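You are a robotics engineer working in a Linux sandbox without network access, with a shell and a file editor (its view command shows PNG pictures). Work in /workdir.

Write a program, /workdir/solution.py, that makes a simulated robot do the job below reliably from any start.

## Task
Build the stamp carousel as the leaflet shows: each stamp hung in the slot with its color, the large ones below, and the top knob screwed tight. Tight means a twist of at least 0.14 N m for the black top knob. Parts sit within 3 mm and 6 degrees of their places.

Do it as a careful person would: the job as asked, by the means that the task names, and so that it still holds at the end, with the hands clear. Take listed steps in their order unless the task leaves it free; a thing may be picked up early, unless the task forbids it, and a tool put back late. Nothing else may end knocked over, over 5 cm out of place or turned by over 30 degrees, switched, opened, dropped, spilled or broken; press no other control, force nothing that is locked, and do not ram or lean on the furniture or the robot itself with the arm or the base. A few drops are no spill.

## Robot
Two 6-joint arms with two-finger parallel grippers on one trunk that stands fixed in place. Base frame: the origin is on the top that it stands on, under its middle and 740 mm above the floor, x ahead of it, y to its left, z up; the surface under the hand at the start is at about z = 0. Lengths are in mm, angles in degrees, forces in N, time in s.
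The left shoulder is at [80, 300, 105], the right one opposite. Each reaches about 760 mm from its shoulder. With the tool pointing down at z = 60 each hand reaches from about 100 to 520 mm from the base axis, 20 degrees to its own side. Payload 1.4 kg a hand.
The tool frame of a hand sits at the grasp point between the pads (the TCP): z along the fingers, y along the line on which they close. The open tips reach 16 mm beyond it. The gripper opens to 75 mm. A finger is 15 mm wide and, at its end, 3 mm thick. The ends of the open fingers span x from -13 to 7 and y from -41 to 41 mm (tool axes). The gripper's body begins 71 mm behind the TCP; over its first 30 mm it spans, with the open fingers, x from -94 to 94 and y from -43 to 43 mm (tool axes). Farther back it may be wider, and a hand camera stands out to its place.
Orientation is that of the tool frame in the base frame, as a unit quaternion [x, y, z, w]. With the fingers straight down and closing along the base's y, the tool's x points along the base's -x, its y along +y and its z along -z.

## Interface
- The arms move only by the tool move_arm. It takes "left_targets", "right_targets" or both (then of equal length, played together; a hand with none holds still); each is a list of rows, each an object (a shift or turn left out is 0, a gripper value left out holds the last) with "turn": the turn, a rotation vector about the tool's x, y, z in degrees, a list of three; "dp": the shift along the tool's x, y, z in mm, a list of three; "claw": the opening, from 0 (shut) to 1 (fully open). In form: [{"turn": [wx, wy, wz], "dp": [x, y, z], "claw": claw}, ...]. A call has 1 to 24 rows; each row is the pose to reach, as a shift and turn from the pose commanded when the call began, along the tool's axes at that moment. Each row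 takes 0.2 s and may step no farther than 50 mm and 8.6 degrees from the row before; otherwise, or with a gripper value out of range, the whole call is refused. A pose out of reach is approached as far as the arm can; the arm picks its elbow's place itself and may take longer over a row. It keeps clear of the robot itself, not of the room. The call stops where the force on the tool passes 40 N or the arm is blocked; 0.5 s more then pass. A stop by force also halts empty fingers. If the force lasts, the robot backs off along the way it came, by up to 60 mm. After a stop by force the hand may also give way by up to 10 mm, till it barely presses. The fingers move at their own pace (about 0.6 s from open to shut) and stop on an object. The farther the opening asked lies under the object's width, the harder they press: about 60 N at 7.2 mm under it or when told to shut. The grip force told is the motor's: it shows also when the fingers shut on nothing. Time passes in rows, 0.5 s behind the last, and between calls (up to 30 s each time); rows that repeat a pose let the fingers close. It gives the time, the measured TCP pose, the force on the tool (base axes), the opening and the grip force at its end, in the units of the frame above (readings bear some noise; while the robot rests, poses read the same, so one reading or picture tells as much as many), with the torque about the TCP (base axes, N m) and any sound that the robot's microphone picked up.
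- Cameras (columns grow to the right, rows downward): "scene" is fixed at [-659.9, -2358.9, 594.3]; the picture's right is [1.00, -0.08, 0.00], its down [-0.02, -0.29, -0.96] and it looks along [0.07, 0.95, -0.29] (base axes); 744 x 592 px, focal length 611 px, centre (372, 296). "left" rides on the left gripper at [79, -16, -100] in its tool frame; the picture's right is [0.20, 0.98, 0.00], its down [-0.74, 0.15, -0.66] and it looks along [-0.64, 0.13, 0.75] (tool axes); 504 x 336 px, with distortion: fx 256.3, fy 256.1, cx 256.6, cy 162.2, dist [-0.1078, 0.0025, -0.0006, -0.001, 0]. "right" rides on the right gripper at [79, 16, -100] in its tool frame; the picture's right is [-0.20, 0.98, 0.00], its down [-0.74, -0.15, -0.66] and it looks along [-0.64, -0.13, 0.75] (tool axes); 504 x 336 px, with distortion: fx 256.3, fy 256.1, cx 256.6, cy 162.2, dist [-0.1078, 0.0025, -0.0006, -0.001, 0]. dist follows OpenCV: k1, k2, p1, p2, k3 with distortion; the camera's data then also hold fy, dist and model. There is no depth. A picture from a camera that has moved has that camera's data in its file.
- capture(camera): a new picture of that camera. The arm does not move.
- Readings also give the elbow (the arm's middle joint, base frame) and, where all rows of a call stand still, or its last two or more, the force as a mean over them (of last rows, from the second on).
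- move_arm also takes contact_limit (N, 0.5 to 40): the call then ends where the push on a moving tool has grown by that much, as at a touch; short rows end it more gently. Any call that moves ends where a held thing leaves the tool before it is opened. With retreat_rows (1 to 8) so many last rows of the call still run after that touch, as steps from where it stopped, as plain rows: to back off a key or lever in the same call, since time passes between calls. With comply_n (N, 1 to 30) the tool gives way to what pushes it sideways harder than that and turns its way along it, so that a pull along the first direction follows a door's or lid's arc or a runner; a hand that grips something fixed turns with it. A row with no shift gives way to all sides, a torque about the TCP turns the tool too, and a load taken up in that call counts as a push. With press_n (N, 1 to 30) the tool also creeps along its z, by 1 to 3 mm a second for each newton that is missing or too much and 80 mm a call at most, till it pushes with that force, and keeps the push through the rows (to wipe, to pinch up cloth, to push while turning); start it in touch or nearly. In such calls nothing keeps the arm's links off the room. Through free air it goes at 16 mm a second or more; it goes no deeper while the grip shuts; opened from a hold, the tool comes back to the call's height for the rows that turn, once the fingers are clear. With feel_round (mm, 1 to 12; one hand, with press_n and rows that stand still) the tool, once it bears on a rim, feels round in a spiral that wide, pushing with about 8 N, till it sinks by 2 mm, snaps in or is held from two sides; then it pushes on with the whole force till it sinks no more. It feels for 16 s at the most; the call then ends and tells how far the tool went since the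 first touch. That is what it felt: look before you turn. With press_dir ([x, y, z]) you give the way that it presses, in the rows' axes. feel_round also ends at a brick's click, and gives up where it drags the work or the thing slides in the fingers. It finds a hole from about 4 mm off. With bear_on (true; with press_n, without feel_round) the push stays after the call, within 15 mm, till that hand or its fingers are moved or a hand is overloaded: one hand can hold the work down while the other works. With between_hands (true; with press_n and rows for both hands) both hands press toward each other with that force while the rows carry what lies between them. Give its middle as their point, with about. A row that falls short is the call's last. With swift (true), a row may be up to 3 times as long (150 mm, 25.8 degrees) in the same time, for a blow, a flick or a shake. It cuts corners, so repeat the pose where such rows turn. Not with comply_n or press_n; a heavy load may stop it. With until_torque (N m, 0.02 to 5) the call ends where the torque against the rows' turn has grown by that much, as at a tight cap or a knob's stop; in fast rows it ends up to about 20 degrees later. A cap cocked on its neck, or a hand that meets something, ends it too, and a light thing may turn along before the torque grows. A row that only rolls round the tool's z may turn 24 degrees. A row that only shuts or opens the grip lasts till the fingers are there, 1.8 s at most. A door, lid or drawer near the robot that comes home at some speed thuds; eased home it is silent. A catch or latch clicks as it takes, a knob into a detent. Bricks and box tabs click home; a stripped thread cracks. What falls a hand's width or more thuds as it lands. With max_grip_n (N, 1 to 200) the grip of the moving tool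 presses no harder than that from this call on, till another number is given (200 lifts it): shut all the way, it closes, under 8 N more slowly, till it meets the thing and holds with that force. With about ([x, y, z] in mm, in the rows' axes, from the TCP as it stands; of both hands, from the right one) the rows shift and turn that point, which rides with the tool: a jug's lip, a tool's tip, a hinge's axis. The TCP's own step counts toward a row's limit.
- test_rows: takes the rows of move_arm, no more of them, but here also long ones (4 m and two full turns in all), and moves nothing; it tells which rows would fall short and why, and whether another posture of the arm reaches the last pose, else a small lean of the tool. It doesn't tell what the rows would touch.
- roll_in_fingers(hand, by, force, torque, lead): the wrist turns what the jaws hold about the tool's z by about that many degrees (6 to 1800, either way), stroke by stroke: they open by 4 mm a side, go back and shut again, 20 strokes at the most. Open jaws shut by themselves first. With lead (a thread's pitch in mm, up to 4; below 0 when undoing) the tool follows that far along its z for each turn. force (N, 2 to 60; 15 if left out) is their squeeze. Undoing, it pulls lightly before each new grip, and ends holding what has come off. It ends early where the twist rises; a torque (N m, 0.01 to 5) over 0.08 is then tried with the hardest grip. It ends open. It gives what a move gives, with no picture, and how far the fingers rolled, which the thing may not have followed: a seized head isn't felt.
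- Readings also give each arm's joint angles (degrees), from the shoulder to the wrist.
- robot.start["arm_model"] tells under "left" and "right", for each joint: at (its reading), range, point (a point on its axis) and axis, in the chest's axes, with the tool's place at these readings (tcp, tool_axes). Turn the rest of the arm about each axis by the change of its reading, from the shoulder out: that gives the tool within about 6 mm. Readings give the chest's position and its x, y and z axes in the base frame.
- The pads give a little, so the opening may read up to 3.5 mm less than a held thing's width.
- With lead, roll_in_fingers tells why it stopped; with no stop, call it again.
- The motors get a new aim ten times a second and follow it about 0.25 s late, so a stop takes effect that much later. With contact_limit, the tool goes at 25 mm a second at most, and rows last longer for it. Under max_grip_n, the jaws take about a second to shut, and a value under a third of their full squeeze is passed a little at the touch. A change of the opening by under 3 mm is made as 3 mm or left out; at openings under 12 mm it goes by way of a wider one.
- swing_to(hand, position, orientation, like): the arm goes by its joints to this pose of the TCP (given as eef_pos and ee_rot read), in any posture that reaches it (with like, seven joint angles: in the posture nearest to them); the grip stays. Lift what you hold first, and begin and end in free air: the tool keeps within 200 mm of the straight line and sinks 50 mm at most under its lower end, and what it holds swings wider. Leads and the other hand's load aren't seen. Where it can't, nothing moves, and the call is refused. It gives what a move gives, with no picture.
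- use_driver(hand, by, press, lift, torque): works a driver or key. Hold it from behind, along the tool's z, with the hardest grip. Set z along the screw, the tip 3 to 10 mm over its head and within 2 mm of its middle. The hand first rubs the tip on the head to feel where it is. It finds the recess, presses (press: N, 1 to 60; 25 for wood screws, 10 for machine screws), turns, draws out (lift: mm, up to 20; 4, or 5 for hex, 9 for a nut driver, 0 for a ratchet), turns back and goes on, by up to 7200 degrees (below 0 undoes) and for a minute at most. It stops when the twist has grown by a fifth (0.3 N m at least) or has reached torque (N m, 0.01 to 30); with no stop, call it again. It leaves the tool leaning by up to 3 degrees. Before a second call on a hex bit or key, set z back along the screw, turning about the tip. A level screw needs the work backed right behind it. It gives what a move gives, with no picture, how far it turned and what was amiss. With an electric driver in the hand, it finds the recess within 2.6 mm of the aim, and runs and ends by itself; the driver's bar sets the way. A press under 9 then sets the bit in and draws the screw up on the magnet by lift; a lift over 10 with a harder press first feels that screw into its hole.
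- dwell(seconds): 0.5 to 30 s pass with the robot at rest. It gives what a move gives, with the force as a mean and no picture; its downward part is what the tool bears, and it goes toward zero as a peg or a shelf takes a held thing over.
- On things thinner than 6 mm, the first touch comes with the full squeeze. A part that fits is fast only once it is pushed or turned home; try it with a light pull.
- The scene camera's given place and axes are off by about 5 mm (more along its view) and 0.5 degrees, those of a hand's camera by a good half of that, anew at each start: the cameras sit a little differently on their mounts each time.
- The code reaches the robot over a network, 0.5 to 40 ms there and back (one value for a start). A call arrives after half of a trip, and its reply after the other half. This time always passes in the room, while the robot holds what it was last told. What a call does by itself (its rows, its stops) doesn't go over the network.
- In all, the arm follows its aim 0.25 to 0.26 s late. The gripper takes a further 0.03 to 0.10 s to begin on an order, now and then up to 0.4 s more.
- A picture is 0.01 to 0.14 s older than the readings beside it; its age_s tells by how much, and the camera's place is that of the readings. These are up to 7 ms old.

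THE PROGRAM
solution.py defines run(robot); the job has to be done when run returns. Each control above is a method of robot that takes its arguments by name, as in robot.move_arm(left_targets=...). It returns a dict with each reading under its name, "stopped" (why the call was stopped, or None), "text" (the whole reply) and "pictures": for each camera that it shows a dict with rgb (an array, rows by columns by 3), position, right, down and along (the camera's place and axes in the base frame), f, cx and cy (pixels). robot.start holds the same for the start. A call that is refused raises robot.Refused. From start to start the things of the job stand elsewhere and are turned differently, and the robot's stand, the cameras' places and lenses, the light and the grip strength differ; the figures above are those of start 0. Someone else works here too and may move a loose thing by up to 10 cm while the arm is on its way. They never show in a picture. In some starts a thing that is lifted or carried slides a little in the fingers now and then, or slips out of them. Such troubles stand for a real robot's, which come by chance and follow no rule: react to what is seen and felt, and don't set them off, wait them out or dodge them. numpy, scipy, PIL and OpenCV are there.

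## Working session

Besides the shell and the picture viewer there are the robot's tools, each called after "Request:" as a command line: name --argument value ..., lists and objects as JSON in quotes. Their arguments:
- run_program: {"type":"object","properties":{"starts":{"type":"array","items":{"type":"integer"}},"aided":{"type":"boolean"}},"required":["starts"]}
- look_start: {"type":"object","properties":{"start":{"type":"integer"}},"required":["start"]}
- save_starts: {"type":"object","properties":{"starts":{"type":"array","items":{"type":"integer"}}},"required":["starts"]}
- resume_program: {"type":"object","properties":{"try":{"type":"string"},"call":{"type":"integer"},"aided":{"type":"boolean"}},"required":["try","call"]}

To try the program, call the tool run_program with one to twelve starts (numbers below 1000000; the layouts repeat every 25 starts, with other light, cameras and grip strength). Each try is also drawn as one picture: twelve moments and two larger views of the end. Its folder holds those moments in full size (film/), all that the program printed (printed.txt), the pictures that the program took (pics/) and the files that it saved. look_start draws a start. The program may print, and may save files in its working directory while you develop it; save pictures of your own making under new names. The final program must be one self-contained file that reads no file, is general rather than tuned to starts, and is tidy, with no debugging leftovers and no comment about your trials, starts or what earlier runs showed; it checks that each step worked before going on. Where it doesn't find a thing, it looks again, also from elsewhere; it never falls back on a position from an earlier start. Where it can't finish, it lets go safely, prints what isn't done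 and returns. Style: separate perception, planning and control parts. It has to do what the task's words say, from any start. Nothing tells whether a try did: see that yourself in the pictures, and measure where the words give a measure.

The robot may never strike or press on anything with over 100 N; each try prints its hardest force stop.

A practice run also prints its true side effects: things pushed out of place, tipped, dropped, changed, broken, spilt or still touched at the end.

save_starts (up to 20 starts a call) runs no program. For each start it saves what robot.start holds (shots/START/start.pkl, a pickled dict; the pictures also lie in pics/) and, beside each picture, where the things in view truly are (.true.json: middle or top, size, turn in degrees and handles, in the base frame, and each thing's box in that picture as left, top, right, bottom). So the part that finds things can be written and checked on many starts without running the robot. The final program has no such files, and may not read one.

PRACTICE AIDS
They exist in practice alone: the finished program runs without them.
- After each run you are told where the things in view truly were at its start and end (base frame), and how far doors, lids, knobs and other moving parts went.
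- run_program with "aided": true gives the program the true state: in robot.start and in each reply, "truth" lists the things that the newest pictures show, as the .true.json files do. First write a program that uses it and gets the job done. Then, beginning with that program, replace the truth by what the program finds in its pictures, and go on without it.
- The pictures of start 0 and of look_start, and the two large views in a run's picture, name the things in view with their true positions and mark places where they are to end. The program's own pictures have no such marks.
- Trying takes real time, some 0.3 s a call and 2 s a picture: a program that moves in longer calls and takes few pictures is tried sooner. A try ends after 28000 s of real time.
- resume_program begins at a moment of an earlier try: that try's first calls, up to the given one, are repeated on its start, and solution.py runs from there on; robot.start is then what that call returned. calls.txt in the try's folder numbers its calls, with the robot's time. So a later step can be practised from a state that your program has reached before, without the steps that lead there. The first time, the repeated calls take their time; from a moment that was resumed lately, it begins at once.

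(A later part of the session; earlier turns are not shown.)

```bash
cd /workdir && cat src/h_plan.py
```

```text
# ======================================================================================
# Planning: which hand takes which part, how, and where it takes it
# ======================================================================================

class Trouble(Exception):
    """A step did not work; the caller may try again."""


@dataclass
class Grip:
    """How a kind of part is held. The point pad of the tool meets its axis at that height, or higher
    if the fingertips would come under floor. Then its width, the squeeze (N) and its weight (kg)."""
    pad: tuple
    height: float
    floor: float
    width: float
    force: float
    weight: float

    @property
    def opening(self):
        return self.width + 21

    @property
    def narrow_opening(self):
        return self.width + 13

    @property
    def grasps(self):
        """The tool in the part's frame, for each of the headings and tilts."""
        tools = tool_pose(np.zeros(3), HEADINGS[:, None], TILTS) @ frame(position=np.negative(self.pad))
        lowest = apply(tools, finger_hulls(0)[0])[..., 2].min(-1)
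        return shifted(tools, np.maximum(self.height, self.floor + 1.5 - lowest)[..., None] * UP)


GRIPS = {"large stamp": Grip((1, 0, 9), 55, 44.6, 21.6, 20, 0.015),
         "small stamp": Grip((1, 0, 9), 49, 38.6, 17.6, 20, 0.01),
         "long sleeve": Grip((0, 0, 6), 54, 0, 20.5, 25, 0.015),
         "short sleeve": Grip((0, 0, 6), 32, 0, 20.5, 25, 0.01),
         "large wheel": Grip((0, 0, 7), 22, PLATE_TOP, 22, 40, 0.07),
         "small wheel": Grip((0, 0, 7), 22, PLATE_TOP, 22, 40, 0.05),
         "collar": Grip((3, 0, 13), 5, 0, 25.2, 25, 0.037),
         "knob": Grip((0, 0, 1), 21, 0, 28.3, 40, 0.02)}
HEADINGS = np.arange(0, 360, 10.0)
TILTS = np.array([-45, -30, -15, 0, 12, 25, 33, 40, 46, 52, 60.0])
SIDE_TILTS = np.array([-42, -38, -34, -30, -15, 0, 15, 28, 33, 38, 42.0])
HANDY_TILTS = np.where((TILTS >= 0) & (TILTS < 45), ((TILTS - 25) / 18) ** 2, np.inf)
# Straight ways up from the table: their slant, their rise and their cost.
WAYS = ((0, 74, 0), (-0.6, 74, 0.6), (0.6, 74, 0.6), (-1.3, 74, 1.3), (0.6, 32, 2), (-0.6, 32, 2), (1.8, 24, 2.5))
DOWN_AND_UP = abs(np.linspace(-1, 1, 9))
# At its slot, a stamp is led from that far out and up (hover) by the mouth to over the end.
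SLOT_HOVER, SLOT_MOUTH, SLOT_END = (56, 40), 37.0, (-0.8, 4)
# A stamp that leads the wheel round bears on it lightly, so that the others do not rattle.
SLOT_LEAD = (3, -2)
ROUTE_FLOOR, POST_HOVER, TURN_STEP = 64.0, POST_TOP + 14, 15
CAROUSEL_RADIUS, NEIGHBOURHOOD = 96.0, 140.0
FINISHED = [turned("", (88, 40), (88, 107)).points, turned("", (71, 120), (71, 182)).points]


def side_grasps(kind, rest):
    """The tool in the frame of a part that lies on its side: its middle is between the fingertips."""
    middle = apply(rest, [SHAPES[kind].middle * UP])[0]
    return inverse(rest) @ tool_pose(middle, [[0], [180]], SIDE_TILTS).reshape(-1, 4, 4) @ frame(position=(-1, 0, -11))


def spun(grasps, rest=np.eye(4)):
    """A row of these grasps for each heading to which a part that rests in this way may be turned."""
    return inverse(rest) @ standing(0, 0, 0, HEADINGS[:, None]) @ rest @ grasps


def first_row(costs):
    return np.where(HEADINGS[:, None] == 0, costs, np.inf)


def lifted(tools, slant, rise):
    """The tools risen, and moved along the gap between their jaws by slant for each mm of that."""
    along = unit(np.cross(tools[..., :3, 1], UP))
    return shifted(tools, np.asarray(rise)[..., None] * (UP + slant * along))


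def aimed_tools(point, headings, tilts, distances):
    """The tool pointing at a point from each of these headings, tilts and distances."""
    tools = tool_pose(point, np.reshape(headings, (-1, 1, 1)), np.reshape(tilts, (-1, 1)))
    return (tools @ standing(0, 0, np.negative(distances))).reshape(-1, 4, 4)


def neck_play(wheel):
    """How far a stamp is raised in its slot for the plate to be in the middle of its neck."""
    return (STAMPS[CARRIES[wheel]][3] - FLARE_TOP - PLATE_TOP) / 2


@dataclass
class Step:
    """One thing to do with a part: to "take" it, to bring it to the "table", the "post" or its "slot",
    or to "turn" the wheel by it. pose is where it is or is to go, way one of WAYS."""
    cost: float
    action: str = ""
    hand: str = ""
    part: Part = None
    grasp: np.ndarray = None
    pose: np.ndarray = None
    way: int = 0
    angle: float = 0.0


def cheapest(steps):
    return min(steps, key=lambda step: step.cost, default=Step(np.inf))


def least(costs):
    return np.unravel_index(np.argmin(costs), costs.shape)


@dataclass
class Hold:
    """The ways in which a hand can take a part; or how it holds it, turned to each heading."""
    hand: str
    part: Part
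    grasps: np.ndarray
    costs: np.ndarray
    ways: np.ndarray = None

    def step(self, later, action, **where):
        """The first step of the best way, given what each grasp will cost later on."""
        index = least(self.costs + later)
        cost = (self.costs + later)[index]
        if self.ways is None:
            return Step(cost, action, self.hand, self.part, self.grasps[0, 0], **where)
        return Step(cost, "take", self.hand, self.part, self.grasps[index], self.part.pose, self.ways[index])


class Planner:
    """Chooses steps by their costs, which grow as a pose gets cramped or awkward."""

    SWITCH, REPEAT, TURN, BLIND, RELAY = 0.4, 1.2, 1.5, 2.0, 4.5

    def __init__(self, scene, arms):
        self.scene, self.arms = scene, arms
        self.first_spread = [arm.pose[1, 3] for arm in arms.values()]
        self.shunned, self.last, self.wanted = [], (None, None), None

    @property
    def hands(self):
        return [hand for hand, arm in self.arms.items() if self.scene.map.knows(arm.model)]

    @property
    def bench(self):
        if not self.scene.one("foot"):
            spread = self.first_spread + [part.pose[1, 3] for part in self.scene.parts]
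            return Bench((min(spread) - 140, max(spread) + 140))
        x, y = self.scene.pose[:2, 3]
        return Bench((y - 900, y + 635), x + 210, y + 265, y - 378)

    def space(self, hand, ignore=(), more=(), floor=0.0, other_joints=None):
        """The room of a hand among the parts, the robot's own pieces and more hulls."""
        other = next(arm for arm in self.arms.values() if arm.hand != hand)
        points, tool = other.model.links(parked(other.hand) if other_joints is None else other_joints)
        foot = np.vstack([apply(arm_base(other.hand), box([0], (-60, 0, 60), [34])), np.linspace(*points[:2], 5)[:2]])
        body = np.vstack([balls(foot, 50), arm_balls(points),
                          balls(apply(tool, [[-44, 0, -90], [-10, 0, -20], [87, 0, -110]]), 60)])
        columns = [(x, y, radius, z - radius, z + radius) for x, y, z, radius in body]
        hulls = [hull for part in self.scene.parts if part not in ignore and not part.lost for hull in part.hulls]
        return Space(self.arms[hand].model, columns + [column(hull) for hull in [*hulls, *more]], self.bench, floor)

    def shun(self):
        """Makes the pose that a hand last went to costly, so that the next try is a different one."""
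        self.shunned.append(self.last)

    def penalties(self, hand, tools):
        added = np.zeros(tools.shape[:-2])
        for pose in (pose for which, pose in self.shunned if which == hand):
            near = np.linalg.norm(tools[..., :2, 3] - pose[:2, 3], axis=-1) < 70
            added += 1.5 * near * (np.sum(tools[..., :3, :3] * pose[:3, :3], (-1, -2)) > 1 + 2 * np.cos(22 * RAD))
        return added

    def table_costs(self, hand, part, pose, grasps, built=False, without=None):
        """The cost of each grasp for taking a part at this pose or leaving it there, and the number
        of its way up. With built, the carousel counts as finished."""
        space = self.space(hand, [part, without], [apply(self.scene.pose, hull) for hull in FINISHED] * built)
        opening, tools, load = GRIPS[part.kind].opening, pose @ grasps, apply(pose, part.shape.cloud)
        space.bench.other_work = min(space.bench.other_work, load[:, 1].min() - 25)
        level = abs(tools[..., 2, 1]) < 0.15
        below = np.full(level.shape, np.inf)
        below[level] = space.costs(tools[level][:, None], opening)
        room = min(8, space.around(balls(load[None], 0))[0] - 1)
        costs, ways = np.full(below.shape, np.inf), np.zeros(below.shape, int)
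        for number, (slant, rise, extra) in enumerate(WAYS):
            open_ = costs > below + extra + 0.3
            start = tools[open_][:, None]
            poses = lifted(start, slant, rise * np.array([0.3, 0.65, 1]))
            cost = np.maximum(below[open_], space.costs(poses, opening)) + extra
            cost += self.BLIND * space.model.hides(space.model.joints(poses[:, 1]), load.mean(0))
            carried = load + (poses - start)[..., None, :3, 3]
            cost[space.around(balls(carried.reshape(len(cost), 3 * len(load), 3), 0)) < room] = np.inf
            ways[open_] = np.where(cost < costs[open_], number, ways[open_])
            costs[open_] = np.minimum(cost, costs[open_])
        return costs + self.penalties(hand, tools) + 4 * np.maximum(tools[..., 2, 0], 0) ** 2, ways

    def post_costs(self, hand, part, grasps):
        """The cost of each grasp for putting a part on the post, and the height at which to let go."""
        seat = SEATS[part.kind]
        heights = np.linspace(POST_HOVER, seat, int((POST_HOVER - seat) / 14) + 2)
        tools = (self.scene.pose @ standing(0, 0, heights))[:, None, None] @ grasps
        costs = np.maximum.accumulate(self.space(hand, [part]).costs(tools[..., None, :, :], GRIPS[part.kind].opening))
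        costs += np.where((heights < POST_TOP - 40) | (heights == seat), (heights - seat) / 9, np.inf)[:, None, None]
        lowest, costs = heights[costs.argmin(0)], costs.min(0) + self.penalties(hand, tools[0])
        if part.kind == "knob":
            costs = np.max([np.roll(costs, shift, 0) for shift in range(7)], 0)
        return costs, lowest

    def slot_costs(self, hand, wheel, angle, grasps):
        """The cost of each grasp for hanging a stamp in the slot that points to this heading."""
        kind, slots = wheel.kind, len(wheel.dots)
        shape, turned = SHAPES[CARRIES[kind]], self.scene.pose @ standing(0, 0, SEATS[kind], angle)
        hulls = [apply(turned @ slot_pose(kind, slot * 360 / slots), hull)
                 for slot in (-2, -1, 1, 2) for hull in shape.bulk[::3]]
        hulls += [apply(turned, wheel.shape.bulk[0]), apply(turned, wheel.shape.bulk[1] - 13 * UP)]
        own = [part for part in self.scene.all_of(CARRIES[kind]) if not part.resting]
        space = self.space(hand, [wheel, *own], hulls)
        way = turned @ slot_pose(kind, 0, *np.transpose([SLOT_HOVER, (SLOT_MOUTH, neck_play(kind)), (0, 0), (0, 28)]))
        tools = way @ grasps[..., None, :, :]
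        costs = space.costs(tools, GRIPS[CARRIES[kind]].narrow_opening) + self.penalties(hand, tools[..., 2, :, :])
        return costs + self.sight_costs(tools[..., 2, :, :] @ space.model.mount, apply(way[2], [shape.middle * UP])[0])

    def has_passage(self, hand, wheel, angle):
        """Whether a stamp has room to come into the slot that points to this heading."""
        kind, play = wheel.kind, neck_play(wheel.kind)
        own = [part for part in self.scene.all_of(CARRIES[kind]) if not part.resting]
        way = slot_pose(kind, 0, *np.transpose([SLOT_HOVER, (SLOT_MOUTH, play), (24, play), (12, play)]))
        points = apply(self.scene.pose @ standing(0, 0, SEATS[kind], angle) @ way, SHAPES[CARRIES[kind]].cloud)
        return bool(self.space(hand, [wheel, *own]).around(balls(points, 0)).min() > 7)

    def sight_costs(self, cameras, head):
        """How badly each camera pose shows a hanging stamp: too flat, too steep, or from behind the post."""
        rays, post = unit(cameras[..., :3, 3] - head), self.scene.pose[:3, 3] - head
        slope = ((np.arcsin(rays[..., 2]) / RAD - 33) / 16) ** 2
        return np.where(slope < 4, slope, np.inf) + 4 * np.clip(1 - abs(wrap(heading(rays) - heading(post))) / 40, 0, 1)

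    def holds(self, parts):
        """The one way in which a part is held now, or else the ways to take any of these."""
        for hand, arm in self.arms.items():
            part = self.scene.held_by(arm)
            if part:
                return [Hold(hand, part, spun(inverse(part.place.offset)), first_row(0))]
        return self.takes(parts)

    def takes(self, parts, **changes):
        holds = []
        for hand, part in itertools.product(self.hands, parts):
            grasps = side_grasps(part.kind, part.place.rest) if part.lying else GRIPS[part.kind].grasps
            costs, ways = self.table_costs(hand, part, part.pose, grasps, **changes)
            if part.lying:
                grasps, costs, ways = spun(grasps), first_row(costs), ways[None]
            repeats = sum(np.isclose(grasps[..., 2, 0], grasp[2, 0]) for which, grasp in part.taken if which == hand)
            costs = costs + self.REPEAT * np.maximum(repeats - 1, 0) + self.SWITCH * (hand != self.last[0])
            holds.append(Hold(hand, part, grasps, costs, ways))
        return [hold for hold in holds if hold.costs.min() < np.inf]

    def free_spots(self, part, hands, lying=False):
        """Places on the table, well apart, where these hands could leave and take the part."""
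        post = self.scene.pose[:2, 3]
        spots = table_grid((140, 470), (post[1] - 370, post[1] + 540), 15).reshape(-1, 3)
        areas = [(post, CAROUSEL_RADIUS + 25)] + [(arm.model.base[:2, 3], 90) for arm in self.arms.values()]
        rooms = [np.linalg.norm(spots[:, :2] - centre, axis=1) - radius for centre, radius in areas]
        rooms += [other.distance(spots) - NEIGHBOURHOOD * (other is self.wanted)
                  for other in self.scene.parts if other is not part and other.resting]
        room = np.minimum(np.min(rooms, 0), self.bench.room(*spots.T)) - (55 if lying else part.shape.radius)
        merit = np.where(room > 12, np.minimum(room, 55), -np.inf)
        for hand in hands:
            merit -= 0.2 * np.maximum(abs(np.linalg.norm(spots - self.arms[hand].model.base[:3, 3], axis=1) - 330), 70)
        chosen = []
        while len(chosen) < 7 and merit.max() > -np.inf:
            chosen.append(spots[merit.argmax()])
            merit[np.linalg.norm(spots - chosen[-1], axis=1) < 60] = -np.inf
        return chosen

    def relay(self, hold, later, rest=np.eye(4)):
        """The best way by a place on the table; later has, for each hand, the cost of each grasp from there."""
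        part, lying, steps = hold.part, lean_of(rest) > 45, []
        grasps = spun(side_grasps(part.kind, rest), rest) if lying else GRIPS[part.kind].grasps
        for taker in (hand for hand in later if later[hand].min() < np.inf):
            for spot in self.free_spots(part, {hold.hand, taker}, lying):
                leaving, ways = self.table_costs(hold.hand, part, standing(*spot) @ rest, spun(hold.grasps[0], rest))
                taking = self.table_costs(taker, part, standing(*spot) @ rest, grasps, built=True)[0]
                for shift, yaw in enumerate(HEADINGS):
                    onward = (np.roll(taking, -shift, 0) + later[taker]).min() + self.RELAY
                    steps.append(hold.step(np.roll(leaving, -shift, 0) + onward, "table",
                                           pose=standing(*spot, yaw) @ rest, way=ways[shift, 0]))
        return cheapest(steps)

    def lay_down(self, hold):
        """The best way by a place where a part lies so that it can be taken again and stood up."""
        part, steps = hold.part, []
        for rest in [part.place.rest] if part.lying else rests_of(part.kind)[2:]:
            grasps, later = spun(side_grasps(part.kind, rest)), {}
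            for hand in self.hands:
                costs = [self.table_costs(hand, part, standing(*spot), grasps)[0] for spot in self.free_spots(part, [hand])]
                later[hand] = first_row(self.RELAY + np.min(costs + [np.full(grasps.shape[:2], np.inf)], (0, 1)))
            steps.append(self.relay(hold, later, rest))
        return cheapest(steps)

    def in_the_way(self, part):
        """Whether the carousel would touch a part, or make it too hard to take."""
        distance = part.distance(self.scene.pose[:3, 3])
        return distance < CAROUSEL_RADIUS or (distance < 2 * CAROUSEL_RADIUS and all(
            hold.costs.min() > 2.7 for hold in self.takes([part], built=True)))

    def clear_away(self, parts):
        """The next step toward standing one of the parts where it is out of the carousel's way."""
        nearest = min(self.hands, key=lambda hand: gap(self.arms[hand].model.base, self.scene.pose)[0])
        later = {hand: HANDY_TILTS + 2.0 * (hand != nearest) for hand in self.hands}
        holds = self.holds(parts)
        steps = [self.relay(hold, later) for hold in holds]
        if cheapest(steps).cost > 2 * self.RELAY + 1:
            steps += [self.lay_down(hold) for hold in holds if hold.part.lying or hold.ways is None]
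        return cheapest(steps)

    def make_way(self, part):
        """The first step toward moving a neighbour that keeps the hands from a part."""
        self.wanted = part
        near = [other for other in self.scene.parts if other.resting and not other.fitted and other is not part
                and part.distance(other.centre) < NEIGHBOURHOOD]
        near.sort(key=lambda other: (not self.takes([part], without=other), part.distance(other.centre)))
        return next((step for other in near if (step := self.clear_away([other])).cost < np.inf), Step(np.inf))

    def thread(self, parts):
        """The next step toward putting the one part in this list on the post."""
        part, holds, steps = parts[0], self.holds(parts), []
        for hold in holds:
            costs, heights = self.post_costs(hold.hand, part, hold.grasps)
            best = least(costs)
            steps.append(hold.step(costs.min(0), "post", pose=standing(0, 0, heights[best], HEADINGS[best[0]])))
        if cheapest(steps).cost > self.RELAY + 1:
            later = {hand: self.post_costs(hand, part, GRIPS[part.kind].grasps)[0].min(0) for hand in self.hands}
            steps += [self.relay(hold, later) for hold in holds]
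        return cheapest(steps)

    def hang(self, stamps):
        """The next step toward hanging one of these stamps: with the wheel as it stands, after
        turning the wheel, or after standing the stamp elsewhere."""
        wheel, holds = self.scene.wheel_for(stamps[0]), self.holds(stamps)
        usual, count = GRIPS[stamps[0].kind].grasps, 360 // TURN_STEP

        @functools.cache
        def table(hand, notch):
            angle = yaw_of(wheel.pose) + notch * TURN_STEP
            return self.slot_costs(hand, wheel, angle, usual), 0 if self.has_passage(hand, wheel, angle) else np.inf

        def hanging(hand, stamp, shift):
            return sum(table(hand, (self.notch(wheel, stamp) + shift) % count))

        if holds and holds[0].ways is None:
            hold, angle = holds[0], self.slot_heading(holds[0].part)
            steps = [hold.step(self.slot_costs(hold.hand, wheel, angle, hold.grasps), "slot")]
            steps *= self.has_passage(hold.hand, wheel, angle)
        else:
            steps = [hold.step(hanging(hold.hand, hold.part, 0), "slot") for hold in holds]
        if cheapest(steps).cost < self.TURN + 1.5:
            return cheapest(steps)
        turns = self.turns(wheel, lambda hand, notch: table(hand, notch % count)[0])
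        for hold, (shift, turn) in itertools.product(holds, turns.items()):
            if shift and hold.ways is not None:
                steps.append(replace(turn, cost=turn.cost + (hold.costs + hanging(hold.hand, hold.part, shift)).min()))
        if cheapest(steps).cost > self.RELAY + 2:
            for hold in holds:
                steps.append(self.relay(hold, {hand: np.min([turn.cost + hanging(hand, hold.part, shift)
                                                             for shift, turn in turns.items()], 0)
                                               for hand in self.hands}))
                if steps[-1].cost < self.RELAY + 4:
                    break
        return cheapest(steps)

    @staticmethod
    def notch(wheel, stamp):
        """The angle of a stamp's slot on the wheel, in steps of turning."""
        return wheel.dots.index(stamp.color) * 360 // len(wheel.dots) // TURN_STEP

    def slot_heading(self, stamp):
        return heading(self.scene.seat_of(stamp)[:3, 3] - self.scene.pose[:3, 3])

    def turns(self, wheel, table):
        """For each number of notches that the wheel can be turned by its stamps: the first step, at the whole cost."""
        count, grasps = 360 // TURN_STEP, GRIPS[CARRIES[wheel.kind]].grasps
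        hung = [stamp for stamp in self.scene.all_of(CARRIES[wheel.kind]) if stamp.fitted]
        best, queue = {0: Step(0.0)}, [0]
        while queue:
            shift = queue.pop(0)
            for hand, stamp, sense in itertools.product(self.hands, hung, (-1, 1)):
                start = self.notch(wheel, stamp) + shift
                costs = table(hand, start)
                for notches in range(sense, 9 * sense, sense):
                    costs = np.maximum(costs, table(hand, start + notches))
                    cost, end = best[shift].cost + self.TURN + 0.5 * costs.min(), (shift + notches) % count
                    if cost < best.get(end, Step(np.inf)).cost - 0.01:
                        best[end] = replace(best[shift], cost=cost) if shift else Step(
                            cost, "turn", hand, stamp, grasps[least(costs)], angle=notches * TURN_STEP)
                        queue.append(end)
        return best

    def reseat(self, stamp):
        """The best way to take hold of a stamp where it hangs."""
        wheel, grasps = self.scene.wheel_for(stamp), GRIPS[stamp.kind].grasps
        tables = {hand: self.slot_costs(hand, wheel, self.slot_heading(stamp), grasps) for hand in self.hands}
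        return cheapest(Step(costs.min(), "turn", hand, stamp, grasps[least(costs)]) for hand, costs in tables.items())

    def stroke(self, knob):
        """The best way to turn the knob: the grasp in the post's frame at which a stroke starts, and its angle."""
        grasps, steps = GRIPS["knob"].grasps, []
        for hand in self.hands:
            tools = self.scene.pose @ standing(0, 0, [SEATS["knob"], POST_HOVER + 12])[None, None] @ grasps[:, :, None]
            costs = self.space(hand, [knob]).costs(tools, GRIPS["knob"].narrow_opening)
            costs += self.penalties(hand, tools[:, :, 0]) + ((TILTS - 36) / 15) ** 2
            for width in range(4, 12):
                worst = np.max([np.roll(costs, shift, 0) for shift in range(width + 1)], 0)
                steps.append(Step(worst.min() - 0.3 * width, "turn", hand, knob, grasps[least(worst)], angle=-10 * width))
        return cheapest(steps)

    def lookout(self, tools, point, room, sight):
        """The best hand and pose of these for a look at a point; sight prices the rays from there to the camera."""
        best = (np.inf, None, None)
        for hand in self.hands:
            model = self.arms[hand].model
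            joints = model.joints(tools)
            free = self.space(hand, floor=ROUTE_FLOOR).clearance(joints, SHUT)
            possible = (free > room) & (joint_ease(joints) > 6) & ~model.hides(joints, point)
            costs = np.where(possible, self.penalties(hand, tools), np.inf)
            costs += sight((tools @ model.mount)[:, :3, 3] - point) + self.SWITCH * (hand != self.last[0])
            costs += np.nan_to_num(abs(joints[:, 4:]) / 160).sum(1)
            best = min(best, (costs.min(), hand, tools[costs.argmin()]), key=lambda option: option[0])
        if best[0] == np.inf:
            raise Trouble("no hand can look there")
        return best[1:]

    def close_look(self, point, facing=None):
        """A hand and the pose of its tool for a close look at the point, if possible along the direction facing."""
        def sight(rays):
            slant = unit(rays)[:, 2] if facing is None else abs(unit(rays) @ facing)
            return abs(np.linalg.norm(rays, axis=1) - 263) / 100 + 3 * abs(slant - 0.8)

        return self.lookout(aimed_tools(point, HEADINGS[::2], (0, 15, 30, 45), (100, 150, 210)), point, 18, sight)

    def side_look(self, stamp):
        """A hand and the pose of its tool for a look under the wheel at the block of a hanging stamp."""
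        def sight(rays):
            slope = (np.arcsin(unit(rays)[:, 2]) / RAD - 34) / 8
            aside = abs(wrap(heading(rays) - self.slot_heading(stamp))) / 45
            costs = slope ** 2 + aside ** 2 + np.linalg.norm(rays, axis=1) / 50
            return np.where(aside + 0.5 * np.maximum(slope, 0) < 1.5, costs, np.inf)

        tools = aimed_tools(stamp.centre, HEADINGS, (20, 28, 35, 42, 50), (42, 60, 85))
        return self.lookout(tools, stamp.pose[:3, 3] + 9 * UP, 11, sight)

    def route(self, arm, goal):
        """A clear path of the joints for an arm with what it holds, or None."""
        other = next(other for other in self.arms.values() if other is not arm)
        part = self.scene.held_by(arm)
        floor = ROUTE_FLOOR if self.scene.one("foot") else POST_TOP + 7
        space = self.space(arm.hand, [part], floor=floor, other_joints=other.joints)
        load = apply(part.place.offset, part.shape.cloud) if part else None
        routes = (find_route(space, arm.joints, goal, arm.opening, load, margin) for margin in (22, 12))
        return next((route for route in routes if route is not None), None)
```

```bash
cd /workdir && cat src/l_skills.py
```

```text
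# ======================================================================================
# Control: what the hands can do. Each skill checks its result and raises Trouble otherwise.
# ======================================================================================

class Hands:
    """Moving, looking, taking and leaving."""

    def __init__(self, robot):
        self.robot, self.scene = robot, Scene()
        self.arms = {hand: Arm(robot, hand, model) for hand, model in self.scene.map.models.items()}
        self.planner, self.active = Planner(self.scene, self.arms), None

    def look(self, arm, reply=None):
        picture = (reply or self.robot.capture(camera=arm.hand))["pictures"][arm.hand]
        return View(picture, arm.model, arm.joints, arm.sense, arm.opening)

    def drive(self, arm, joints, end):
        if arm is not self.active:
            self.active = arm
            arm.synchronize()
        route = self.planner.route(arm, joints) if joint_room(joints) > 0.5 else None
        if route is None:
            raise Trouble("no clear way")
        arm.follow(route, end=end)

    def park(self, arm):
        if abs(arm.joints - parked(arm.hand)).max() > 6:
            self.drive(arm, parked(arm.hand), "roughly")

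    def travel(self, arm, tool, end="rest"):
        """Brings the tool to a pose through free air, with the other arm out of the way."""
        self.park(next(other for other in self.arms.values() if other is not arm))
        self.planner.last = (arm.hand, tool)
        self.drive(arm, arm.model.joints(tool), end)

    def look_from(self, hand, tool):
        self.arms[hand].grip(SHUT)
        self.travel(self.arms[hand], tool, "roughly")
        return self.look(self.arms[hand])

    def look_closely(self, point, facing=None):
        """A close picture of a point, each time from another side."""
        view = self.look_from(*self.planner.close_look(point, facing))
        self.planner.shun()
        return view

    def has_hold(self, arm, part):
        return abs(arm.opening - GRIPS[part.kind].width) < 3.5

    def close_on(self, arm, part, pose):
        """Grips the part that is at this pose."""
        grip = GRIPS[part.kind]
        arm.grip(0, grip.force)
        if not self.has_hold(arm, part):
            arm.grip(grip.narrow_opening)
            raise Trouble(f"the fingers missed the {part}")
        offset = inverse(arm.pose) @ pose
        part.place = Attached(arm, shifted(offset, apply(offset, [grip.height * UP])[0] * [0, -1, 0]))
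        part.fitted, arm.friction.payload = False, grip.weight

    def look_at_held(self, arm, part, shape=None):
        """A picture in which the part's seat in the fingers has been measured anew."""
        view = self.look(arm)
        if not self.has_hold(arm, part):
            raise Trouble(f"the {part} left the fingers")
        self.scene.measure_held(view, part, shape)
        return view

    def release(self, arm, opening):
        self.scene.settle(self.scene.held_by(arm))
        arm.friction.payload = 0.0
        arm.grip(opening)

    def notice_loss(self, arm):
        """Tells whether the arm has just lost what it held."""
        part = self.scene.held_by(arm)
        if part and not self.has_hold(arm, part):
            self.release(arm, GRIPS[part.kind].narrow_opening)
            return True
        return False

    @contextmanager
    def way_out(self, arm, *poses):
        """Leaves a narrow place through these poses if something goes wrong in it."""
        try:
            yield
        except Trouble:
            if self.notice_loss(arm):
                poses = [shifted(arm.pose, max(poses[-1][2, 3] - arm.pose[2, 3], 15) * UP)]
            arm.slide(*poses, end="roughly")
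            raise

    def look_down_way(self, arm, tool, way):
        """Looks at the table under the tool's pose from as high on the way up as shows it."""
        slant, rise = WAYS[way][:2]
        poses = lifted(tool, slant, np.linspace(rise, min(rise, 27), 4))
        sights = apply(inverse(poses @ arm.model.mount), [tool[:3, 3] * [1, 1, 0]])[:, 0]
        arm.slide(poses[np.argmax(np.r_[-sights[:-1, 1] < 0.56 * sights[:-1, 2], True])], speed=20)
        return self.look(arm)

    def confirm(self, view, part):
        """The pose of a resting part in this picture; if it is not there, it is sought in it."""
        self.scene.review(view, skip=part)
        pose = part.pose if view.model.hides(view.joints, part.centre) else self.scene.measure(view, part)
        if pose is None:
            part.lost = not self.scene.refind([view], part, 125, 0.66)
            raise Trouble(f"the {part} is not where it was")
        return pose

    def take(self, step):
        arm, part = self.arms[step.hand], step.part
        slant, rise = WAYS[step.way][:2]
        if arm.model.hides(arm.model.joints(lifted(step.pose @ step.grasp, slant, np.array([20, rise]))), part.centre).any():
            self.confirm(self.look_closely(part.centre), part)
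        arm.grip(GRIPS[part.kind].opening)
        self.travel(arm, lifted(step.pose @ step.grasp, slant, rise), "roughly")
        pose = self.confirm(self.look_down_way(arm, step.pose @ step.grasp, step.way), part)
        if gap(pose, step.pose)[1] > 25:
            raise Trouble(f"the {part} faces another way")
        tool = pose @ step.grasp
        self.planner.last = (arm.hand, tool)
        part.taken.append((arm.hand, step.grasp))
        with self.way_out(arm, lifted(tool, slant, rise)):
            arm.assure(lifted(tool, slant, rise * DOWN_AND_UP))
            arm.slide(lifted(tool, slant, min(rise, 20)), tool)
            if gap(arm.pose, tool)[0] > 2:
                arm.slide(tool)
            if gap(arm.pose, tool)[0] > 4.5:
                raise Trouble(f"the fingers did not get round the {part}")
            self.close_on(arm, part, pose)
            arm.slide(lifted(tool, slant, rise), speed=16, end="roughly")
        self.look_at_held(arm, part)

    def leave(self, step):
        arm, part = self.arms[step.hand], step.part
        slant, rise = WAYS[step.way][:2]
        self.travel(arm, lifted(step.pose @ step.grasp, slant, rise), "roughly")
        self.scene.review(self.look_at_held(arm, part))
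        if self.scene.is_taken(step.pose[:3, 3], room=part.shape.radius + 4):
            raise Trouble("the place is not free")
        tool = min((step.pose @ turn @ inverse(part.place.offset) for turn in standing(0, 0, 0, [0, 180])),
                   key=lambda tool: gap(tool, arm.pose)[1])
        self.planner.last = (arm.hand, tool)
        with self.way_out(arm, lifted(tool, slant, rise)):
            arm.assure(lifted(tool, slant, rise * DOWN_AND_UP))
            arm.slide(lifted(tool, slant, rise), lifted(tool, slant, 8), speed=16, end="roughly")
            arm.slide(shifted(tool, -2 * UP), speed=4, end="touch")
            if part.pose[2, 3] > step.pose[2, 3] + 3:
                raise Trouble(f"the {part} did not come down to the table")
            self.release(arm, GRIPS[part.kind].opening)
            self.confirm(self.look_down_way(arm, tool, step.way), part)
        arm.slide(lifted(tool, slant, rise), speed=20, end="roughly")


class Fitter(Hands):
    """Putting parts on the post, hanging stamps and screwing the knob."""

    def __init__(self, robot):
        super().__init__(robot)
        self.post_shifts = {hand: np.zeros(2) for hand in SIDES}

    def feel_for_post(self, arm, part, tool_at):
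        """Stirs the part lightly on the post's tip, each time where the post is likeliest, until it slips on."""
        spots = self.scene.pose[:2, 3] + self.post_shifts[arm.hand] + table_grid((-9, 9.1), (-9, 9.1), 0.5)[..., :2]
        odds = (1 + np.sum((spots - spots.mean((0, 1))) ** 2, -1) / 5) ** -1.5
        spiral = (direction(np.arange(0, 721, 45)) * np.linspace(0, 4, 17)[:, None] + 2.5 * arm.behind)[:, :2]
        for attempt in range(24):
            spot = spots[least(-cv2.GaussianBlur(odds, (0, 0), 2))]
            arm.slide(tool_at(spot, POST_TOP + 8), tool_at(spot, POST_TOP + 3), speed=5)
            tried = part.pose[:2, 3]
            arm.slide(tool_at(spot, POST_TOP), *(tool_at(spot + shift, POST_TOP - 6) for shift in spiral),
                      tool_at(spot + spiral[0], POST_TOP - 9), speed=2.5, end="push")
            caught = part.pose[2, 3] < POST_TOP - 1.2 and self.is_caught(arm, part)
            if caught and (part.kind != "knob" or self.takes_thread(arm, part)):
                self.post_shifts[arm.hand] = part.pose[:2, 3] - self.scene.pose[:2, 3]
                return
            odds *= 1 - 0.65 * np.exp(-np.sum((spots - tried) ** 2, -1) / 5)
            arm.slide(tool_at(spot, POST_TOP + 8), speed=5, end="touch")
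            self.look_at_held(arm, part)
        raise Trouble(f"the {part} did not go on the post")

    def is_caught(self, arm, part):
        """Whether the post keeps the part from being moved sideways."""
        middle, reached = arm.pose, []
        for shift in (6, -6):
            arm.slide(middle @ standing(0, shift), speed=4, end="push")
            reached.append(part.pose[:3, 3])
        arm.slide(shifted(middle, np.mean(reached, 0) - (middle @ part.place.offset)[:3, 3]), speed=4, end="touch")
        return np.linalg.norm(reached[0] - reached[1]) < 6

    def takes_thread(self, arm, knob):
        """Gives the knob a first turn; tells whether the thread then holds it against a light pull."""
        self.screw(arm, knob, knob.pose, -55, 5)
        start = arm.pose
        arm.slide(shifted(start, 7 * UP), speed=3, end="push")
        arm.relax()
        return arm.pose[2, 3] - start[2, 3] < 3.5

    def lower(self, arm, part, lowest):
        """Leads a part down the post. Lest it jam, the hand keeps a little behind, and more so after a jam."""
        goal, jams = shifted(arm.pose, arm.behind), 0
        while jams < 3:
            height = part.pose[2, 3]
            drop = min(height - lowest + 1, 12 + POST_TOP - height, 45)
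            goal[2, 3] = arm.pose[2, 3] - drop
            arm.slide(goal, speed=7, end="touch")
            miss = arm.pose[:3, 3] - goal[:3, 3]
            if miss[2] > 7:
                jams += 1
                goal = shifted(goal, arm.behind * (-3 if jams == 2 else 1) + (miss[2] + 4) * UP)
                arm.slide(goal, speed=5, end="touch")
            elif height - drop < lowest:
                return
            else:
                goal = shifted(goal, miss / 2)

    def thread(self, step):
        arm, part, yaw, lowest = self.arms[step.hand], step.part, yaw_of(step.pose), step.pose[2, 3]

        def tool_at(spot, height):
            return standing(*spot, height, yaw) @ inverse(part.place.offset)

        self.travel(arm, tool_at(self.scene.pose[:2, 3], POST_HOVER))
        self.look_at_held(arm, part)
        above = arm.pose
        with self.way_out(arm, above):
            self.feel_for_post(arm, part, tool_at)
            if part.kind == "knob":
                above = shifted(arm.pose, 25 * UP)
            else:
                self.lower(arm, part, lowest)
                self.look_at_held(arm, part)
                if part.pose[2, 3] > min(lowest + 15, POST_TOP - 8):
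                    raise Trouble(f"the {part} sticks on the post")
            self.release(arm, GRIPS[part.kind].opening)
            if part.kind not in WHEELS:
                part.fitted = self.scene.measure_threaded(self.look(arm), part)
        arm.slide(above, speed=20, end="roughly")

    def inspect(self, part):
        """Looks whether a part that was let go on the post sits at its place."""
        for attempt in range(3):
            view = self.look_closely(part.centre)
            part.fitted = (self.scene.measure_wheel if part.kind in WHEELS else self.scene.measure_threaded)(view, part)
            if part.fitted:
                return
        part.lost = True
        raise Trouble(f"the {part} is not on the post")

    def slot_tool(self, stamp, out, up):
        """The tool's pose at which the held stamp is that far out of its slot and above its seat."""
        return self.scene.seat_of(stamp, out, up) @ inverse(stamp.place.offset)

    def look_at_slot(self, arm, stamp, out, up):
        """The twist from its seat to the stamp that is held about there, as a new picture shows them."""
        wheel = self.scene.wheel_for(stamp)
        view = self.look_at_held(arm, stamp, hung_shape(wheel.kind, out, up))
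        if not self.scene.measure_wheel(view, wheel) and out > 0:
            raise Trouble("the wheel is not to be seen")
        return self.scene.miss_of(stamp)

    def hang(self, step):
        arm = self.arms[step.hand]
        self.travel(arm, self.slot_tool(step.part, *SLOT_HOVER), "roughly")
        self.insert(arm, step.part)

    def insert(self, arm, stamp):
        """Lines a held stamp up at the mouth of its slot, where all of it can be seen, and hangs it."""
        play = neck_play(self.scene.wheel_for(stamp).kind)
        with self.way_out(arm, self.slot_tool(stamp, *SLOT_HOVER)):
            for attempt in range(4):
                arm.slide(self.slot_tool(stamp, SLOT_MOUTH, play))
                miss = self.look_at_slot(arm, stamp, SLOT_MOUTH, play)
                if abs(miss[0]) > 25 or abs(miss[5]) > 30:
                    raise Trouble(f"the slot of the {stamp} is elsewhere")
                if abs(miss[0]) < 4 and abs(miss[5]) < 8:
                    break
        with self.way_out(arm, self.slot_tool(stamp, SLOT_MOUTH, play), self.slot_tool(stamp, *SLOT_HOVER)):
            arm.slide(*(self.slot_tool(stamp, *where) for where in ((SLOT_MOUTH - 8, play), (5, play), SLOT_END)),
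                      speed=5, end="touch")
        self.seat(arm, stamp)

    def seat(self, arm, stamp):
        """Sets down a stamp that is held over the end of its slot, and looks how it hangs."""
        play = neck_play(self.scene.wheel_for(stamp).kind)
        with self.way_out(arm, *(self.slot_tool(stamp, *where) for where in ((5, play), (SLOT_MOUTH, play), SLOT_HOVER))):
            miss = self.look_at_slot(arm, stamp, *SLOT_END)
            if abs(miss[0]) > 5 or abs(miss[1]) > 9:
                raise Trouble(f"the {stamp} is not in its slot")
            arm.slide(self.slot_tool(stamp, SLOT_END[0], 3), self.slot_tool(stamp, SLOT_END[0], 0), speed=3, end="touch")
        self.release(arm, GRIPS[stamp.kind].narrow_opening)
        arm.slide(shifted(arm.pose, 28 * UP), end="roughly")
        try:
            view = self.look_from(*self.planner.side_look(stamp))
        except Trouble:
            view = self.look(arm)
        self.check_hung(view, stamp)

    def check_hung(self, view, stamp):
        """Tells whether the picture shows a stamp in its slot, and notes if it hangs well there."""
        seen = self.scene.measure_wheel(view, self.scene.wheel_for(stamp)) and self.scene.measure_hung(view, stamp)
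        miss = self.scene.miss_of(stamp)
        stamp.fitted = seen and max(-miss[1] / 1.9, abs(miss[5]) / 3.6) < 1 + 0.15 * stamp.reseated
        return seen

    def turn(self, step):
        """Takes hold of a hanging stamp, leads the wheel round by it, and hangs it anew."""
        arm, stamp, wheel = self.arms[step.hand], step.part, self.scene.wheel_for(step.part)

        def grasp():
            return frame(self.scene.seat_of(stamp)[:3, :3], stamp.pose[:3, 3]) @ step.grasp

        arm.grip(GRIPS[stamp.kind].narrow_opening)
        self.travel(arm, shifted(grasp(), 28 * UP))
        if not self.check_hung(self.look(arm), stamp):
            stamp.lost = not any(self.check_hung(self.look_closely(stamp.centre), stamp) for attempt in range(2))
            raise Trouble(f"the {stamp} was not to be seen in its slot")
        if stamp.fitted and not step.angle:
            return
        stamp.reseated += not step.angle
        with self.way_out(arm, shifted(grasp(), 28 * UP)):
            arm.slide(shifted(grasp(), 20 * UP), grasp())
            self.close_on(arm, stamp, stamp.pose)
        post, angles = self.scene.pose, np.linspace(0, step.angle, int(abs(step.angle) / 5) + 1)
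        turns = post @ standing(0, 0, 0, angles) @ inverse(post)
        arc = turns @ self.slot_tool(stamp, *SLOT_LEAD) if step.angle else ()
        try:
            arm.slide(*arc, turns[-1] @ self.slot_tool(stamp, *SLOT_END), speed=12, end="touch")
        finally:
            turned_by = heading(stamp.centre - post[:3, 3]) - self.planner.slot_heading(stamp)
            wheel.place.offset = standing(0, 0, 0, turned_by) @ wheel.place.offset
            free = self.planner.has_passage(arm.hand, wheel, self.planner.slot_heading(stamp))
            (self.insert if free else self.seat)(arm, stamp)

    def screw(self, arm, knob, pose, angle, pace):
        """Turns the knob held at this pose, pace degrees a row; tells the angle made and if it resisted."""
        start, before = inverse(knob.place.offset), yaw_of(knob.pose)
        angles = np.linspace(0, angle, int(abs(angle) / pace) + 2)[1:]
        poses = standing(*pose[:2, 3], pose[2, 3] - 1 + PITCH * angles / 360, before + angles) @ start
        try:
            arm.push_through(arm.joints_along(poses), until_torque=0.17)
            resisted = False
        except Stopped:
            resisted = True
        return wrap(yaw_of(knob.pose) - before), resisted

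    def twist_harder(self, arm, knob, idle):
        """Leans on the knob in small steps; tells the torque beyond that of turning it freely."""
        start, torque = knob.pose, 0.0
        for angle in np.arange(1.5, 16, 1.5):
            arm.push_through(arm.joints_along((start @ standing(0, 0, 0, -angle) @ inverse(knob.place.offset))[None]))
            torque = max(torque, arm.torque - idle)
            if torque > 0.25:
                break
        return torque

    def tighten(self, knob):
        """Screws the knob down stroke by stroke until it resists with more than the torque asked for."""
        step, grip = self.planner.stroke(knob), GRIPS["knob"]
        if step.cost == np.inf:
            raise Trouble("no hand can turn the knob")
        arm, idle = self.arms[step.hand], []
        arm.grip(grip.narrow_opening)
        self.travel(arm, shifted(standing(*knob.pose[:3, 3]) @ step.grasp, 28 * UP), "roughly")
        arm.slide(standing(*knob.pose[:3, 3]) @ step.grasp)
        while not knob.tight and len(idle) < 70:
            with self.way_out(arm, shifted(arm.pose, 28 * UP)):
                if not self.scene.measure_threaded(self.look(arm), knob):
                    knob.fitted = False
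                    raise Trouble("the knob is not to be seen")
                pose = standing(*knob.pose[:3, 3])
                arm.slide(pose @ step.grasp)
                self.close_on(arm, knob, pose)
                try:
                    pace = 7 if pose[2, 3] > SEATS["knob"] + 3 else 3
                    angle, resisted = self.screw(arm, knob, pose, step.angle, pace)
                    if resisted and self.has_hold(arm, knob):
                        torque = self.twist_harder(arm, knob, np.median(idle or [0.14]))
                        knob.tight = torque > 0.19 and pose[2, 3] < SEATS["knob"] + 3
                    idle.append(arm.torque if not resisted else np.median(idle or [0.14]))
                    arm.relax()
                finally:
                    self.release(arm, grip.narrow_opening)
                    knob.fitted = True
            if not knob.tight:
                arm.slide(*pose @ standing(0, 0, 0, np.linspace(angle, 0, 12)) @ step.grasp, speed=38)
        arm.slide(shifted(arm.pose, 28 * UP), end="roughly")
```

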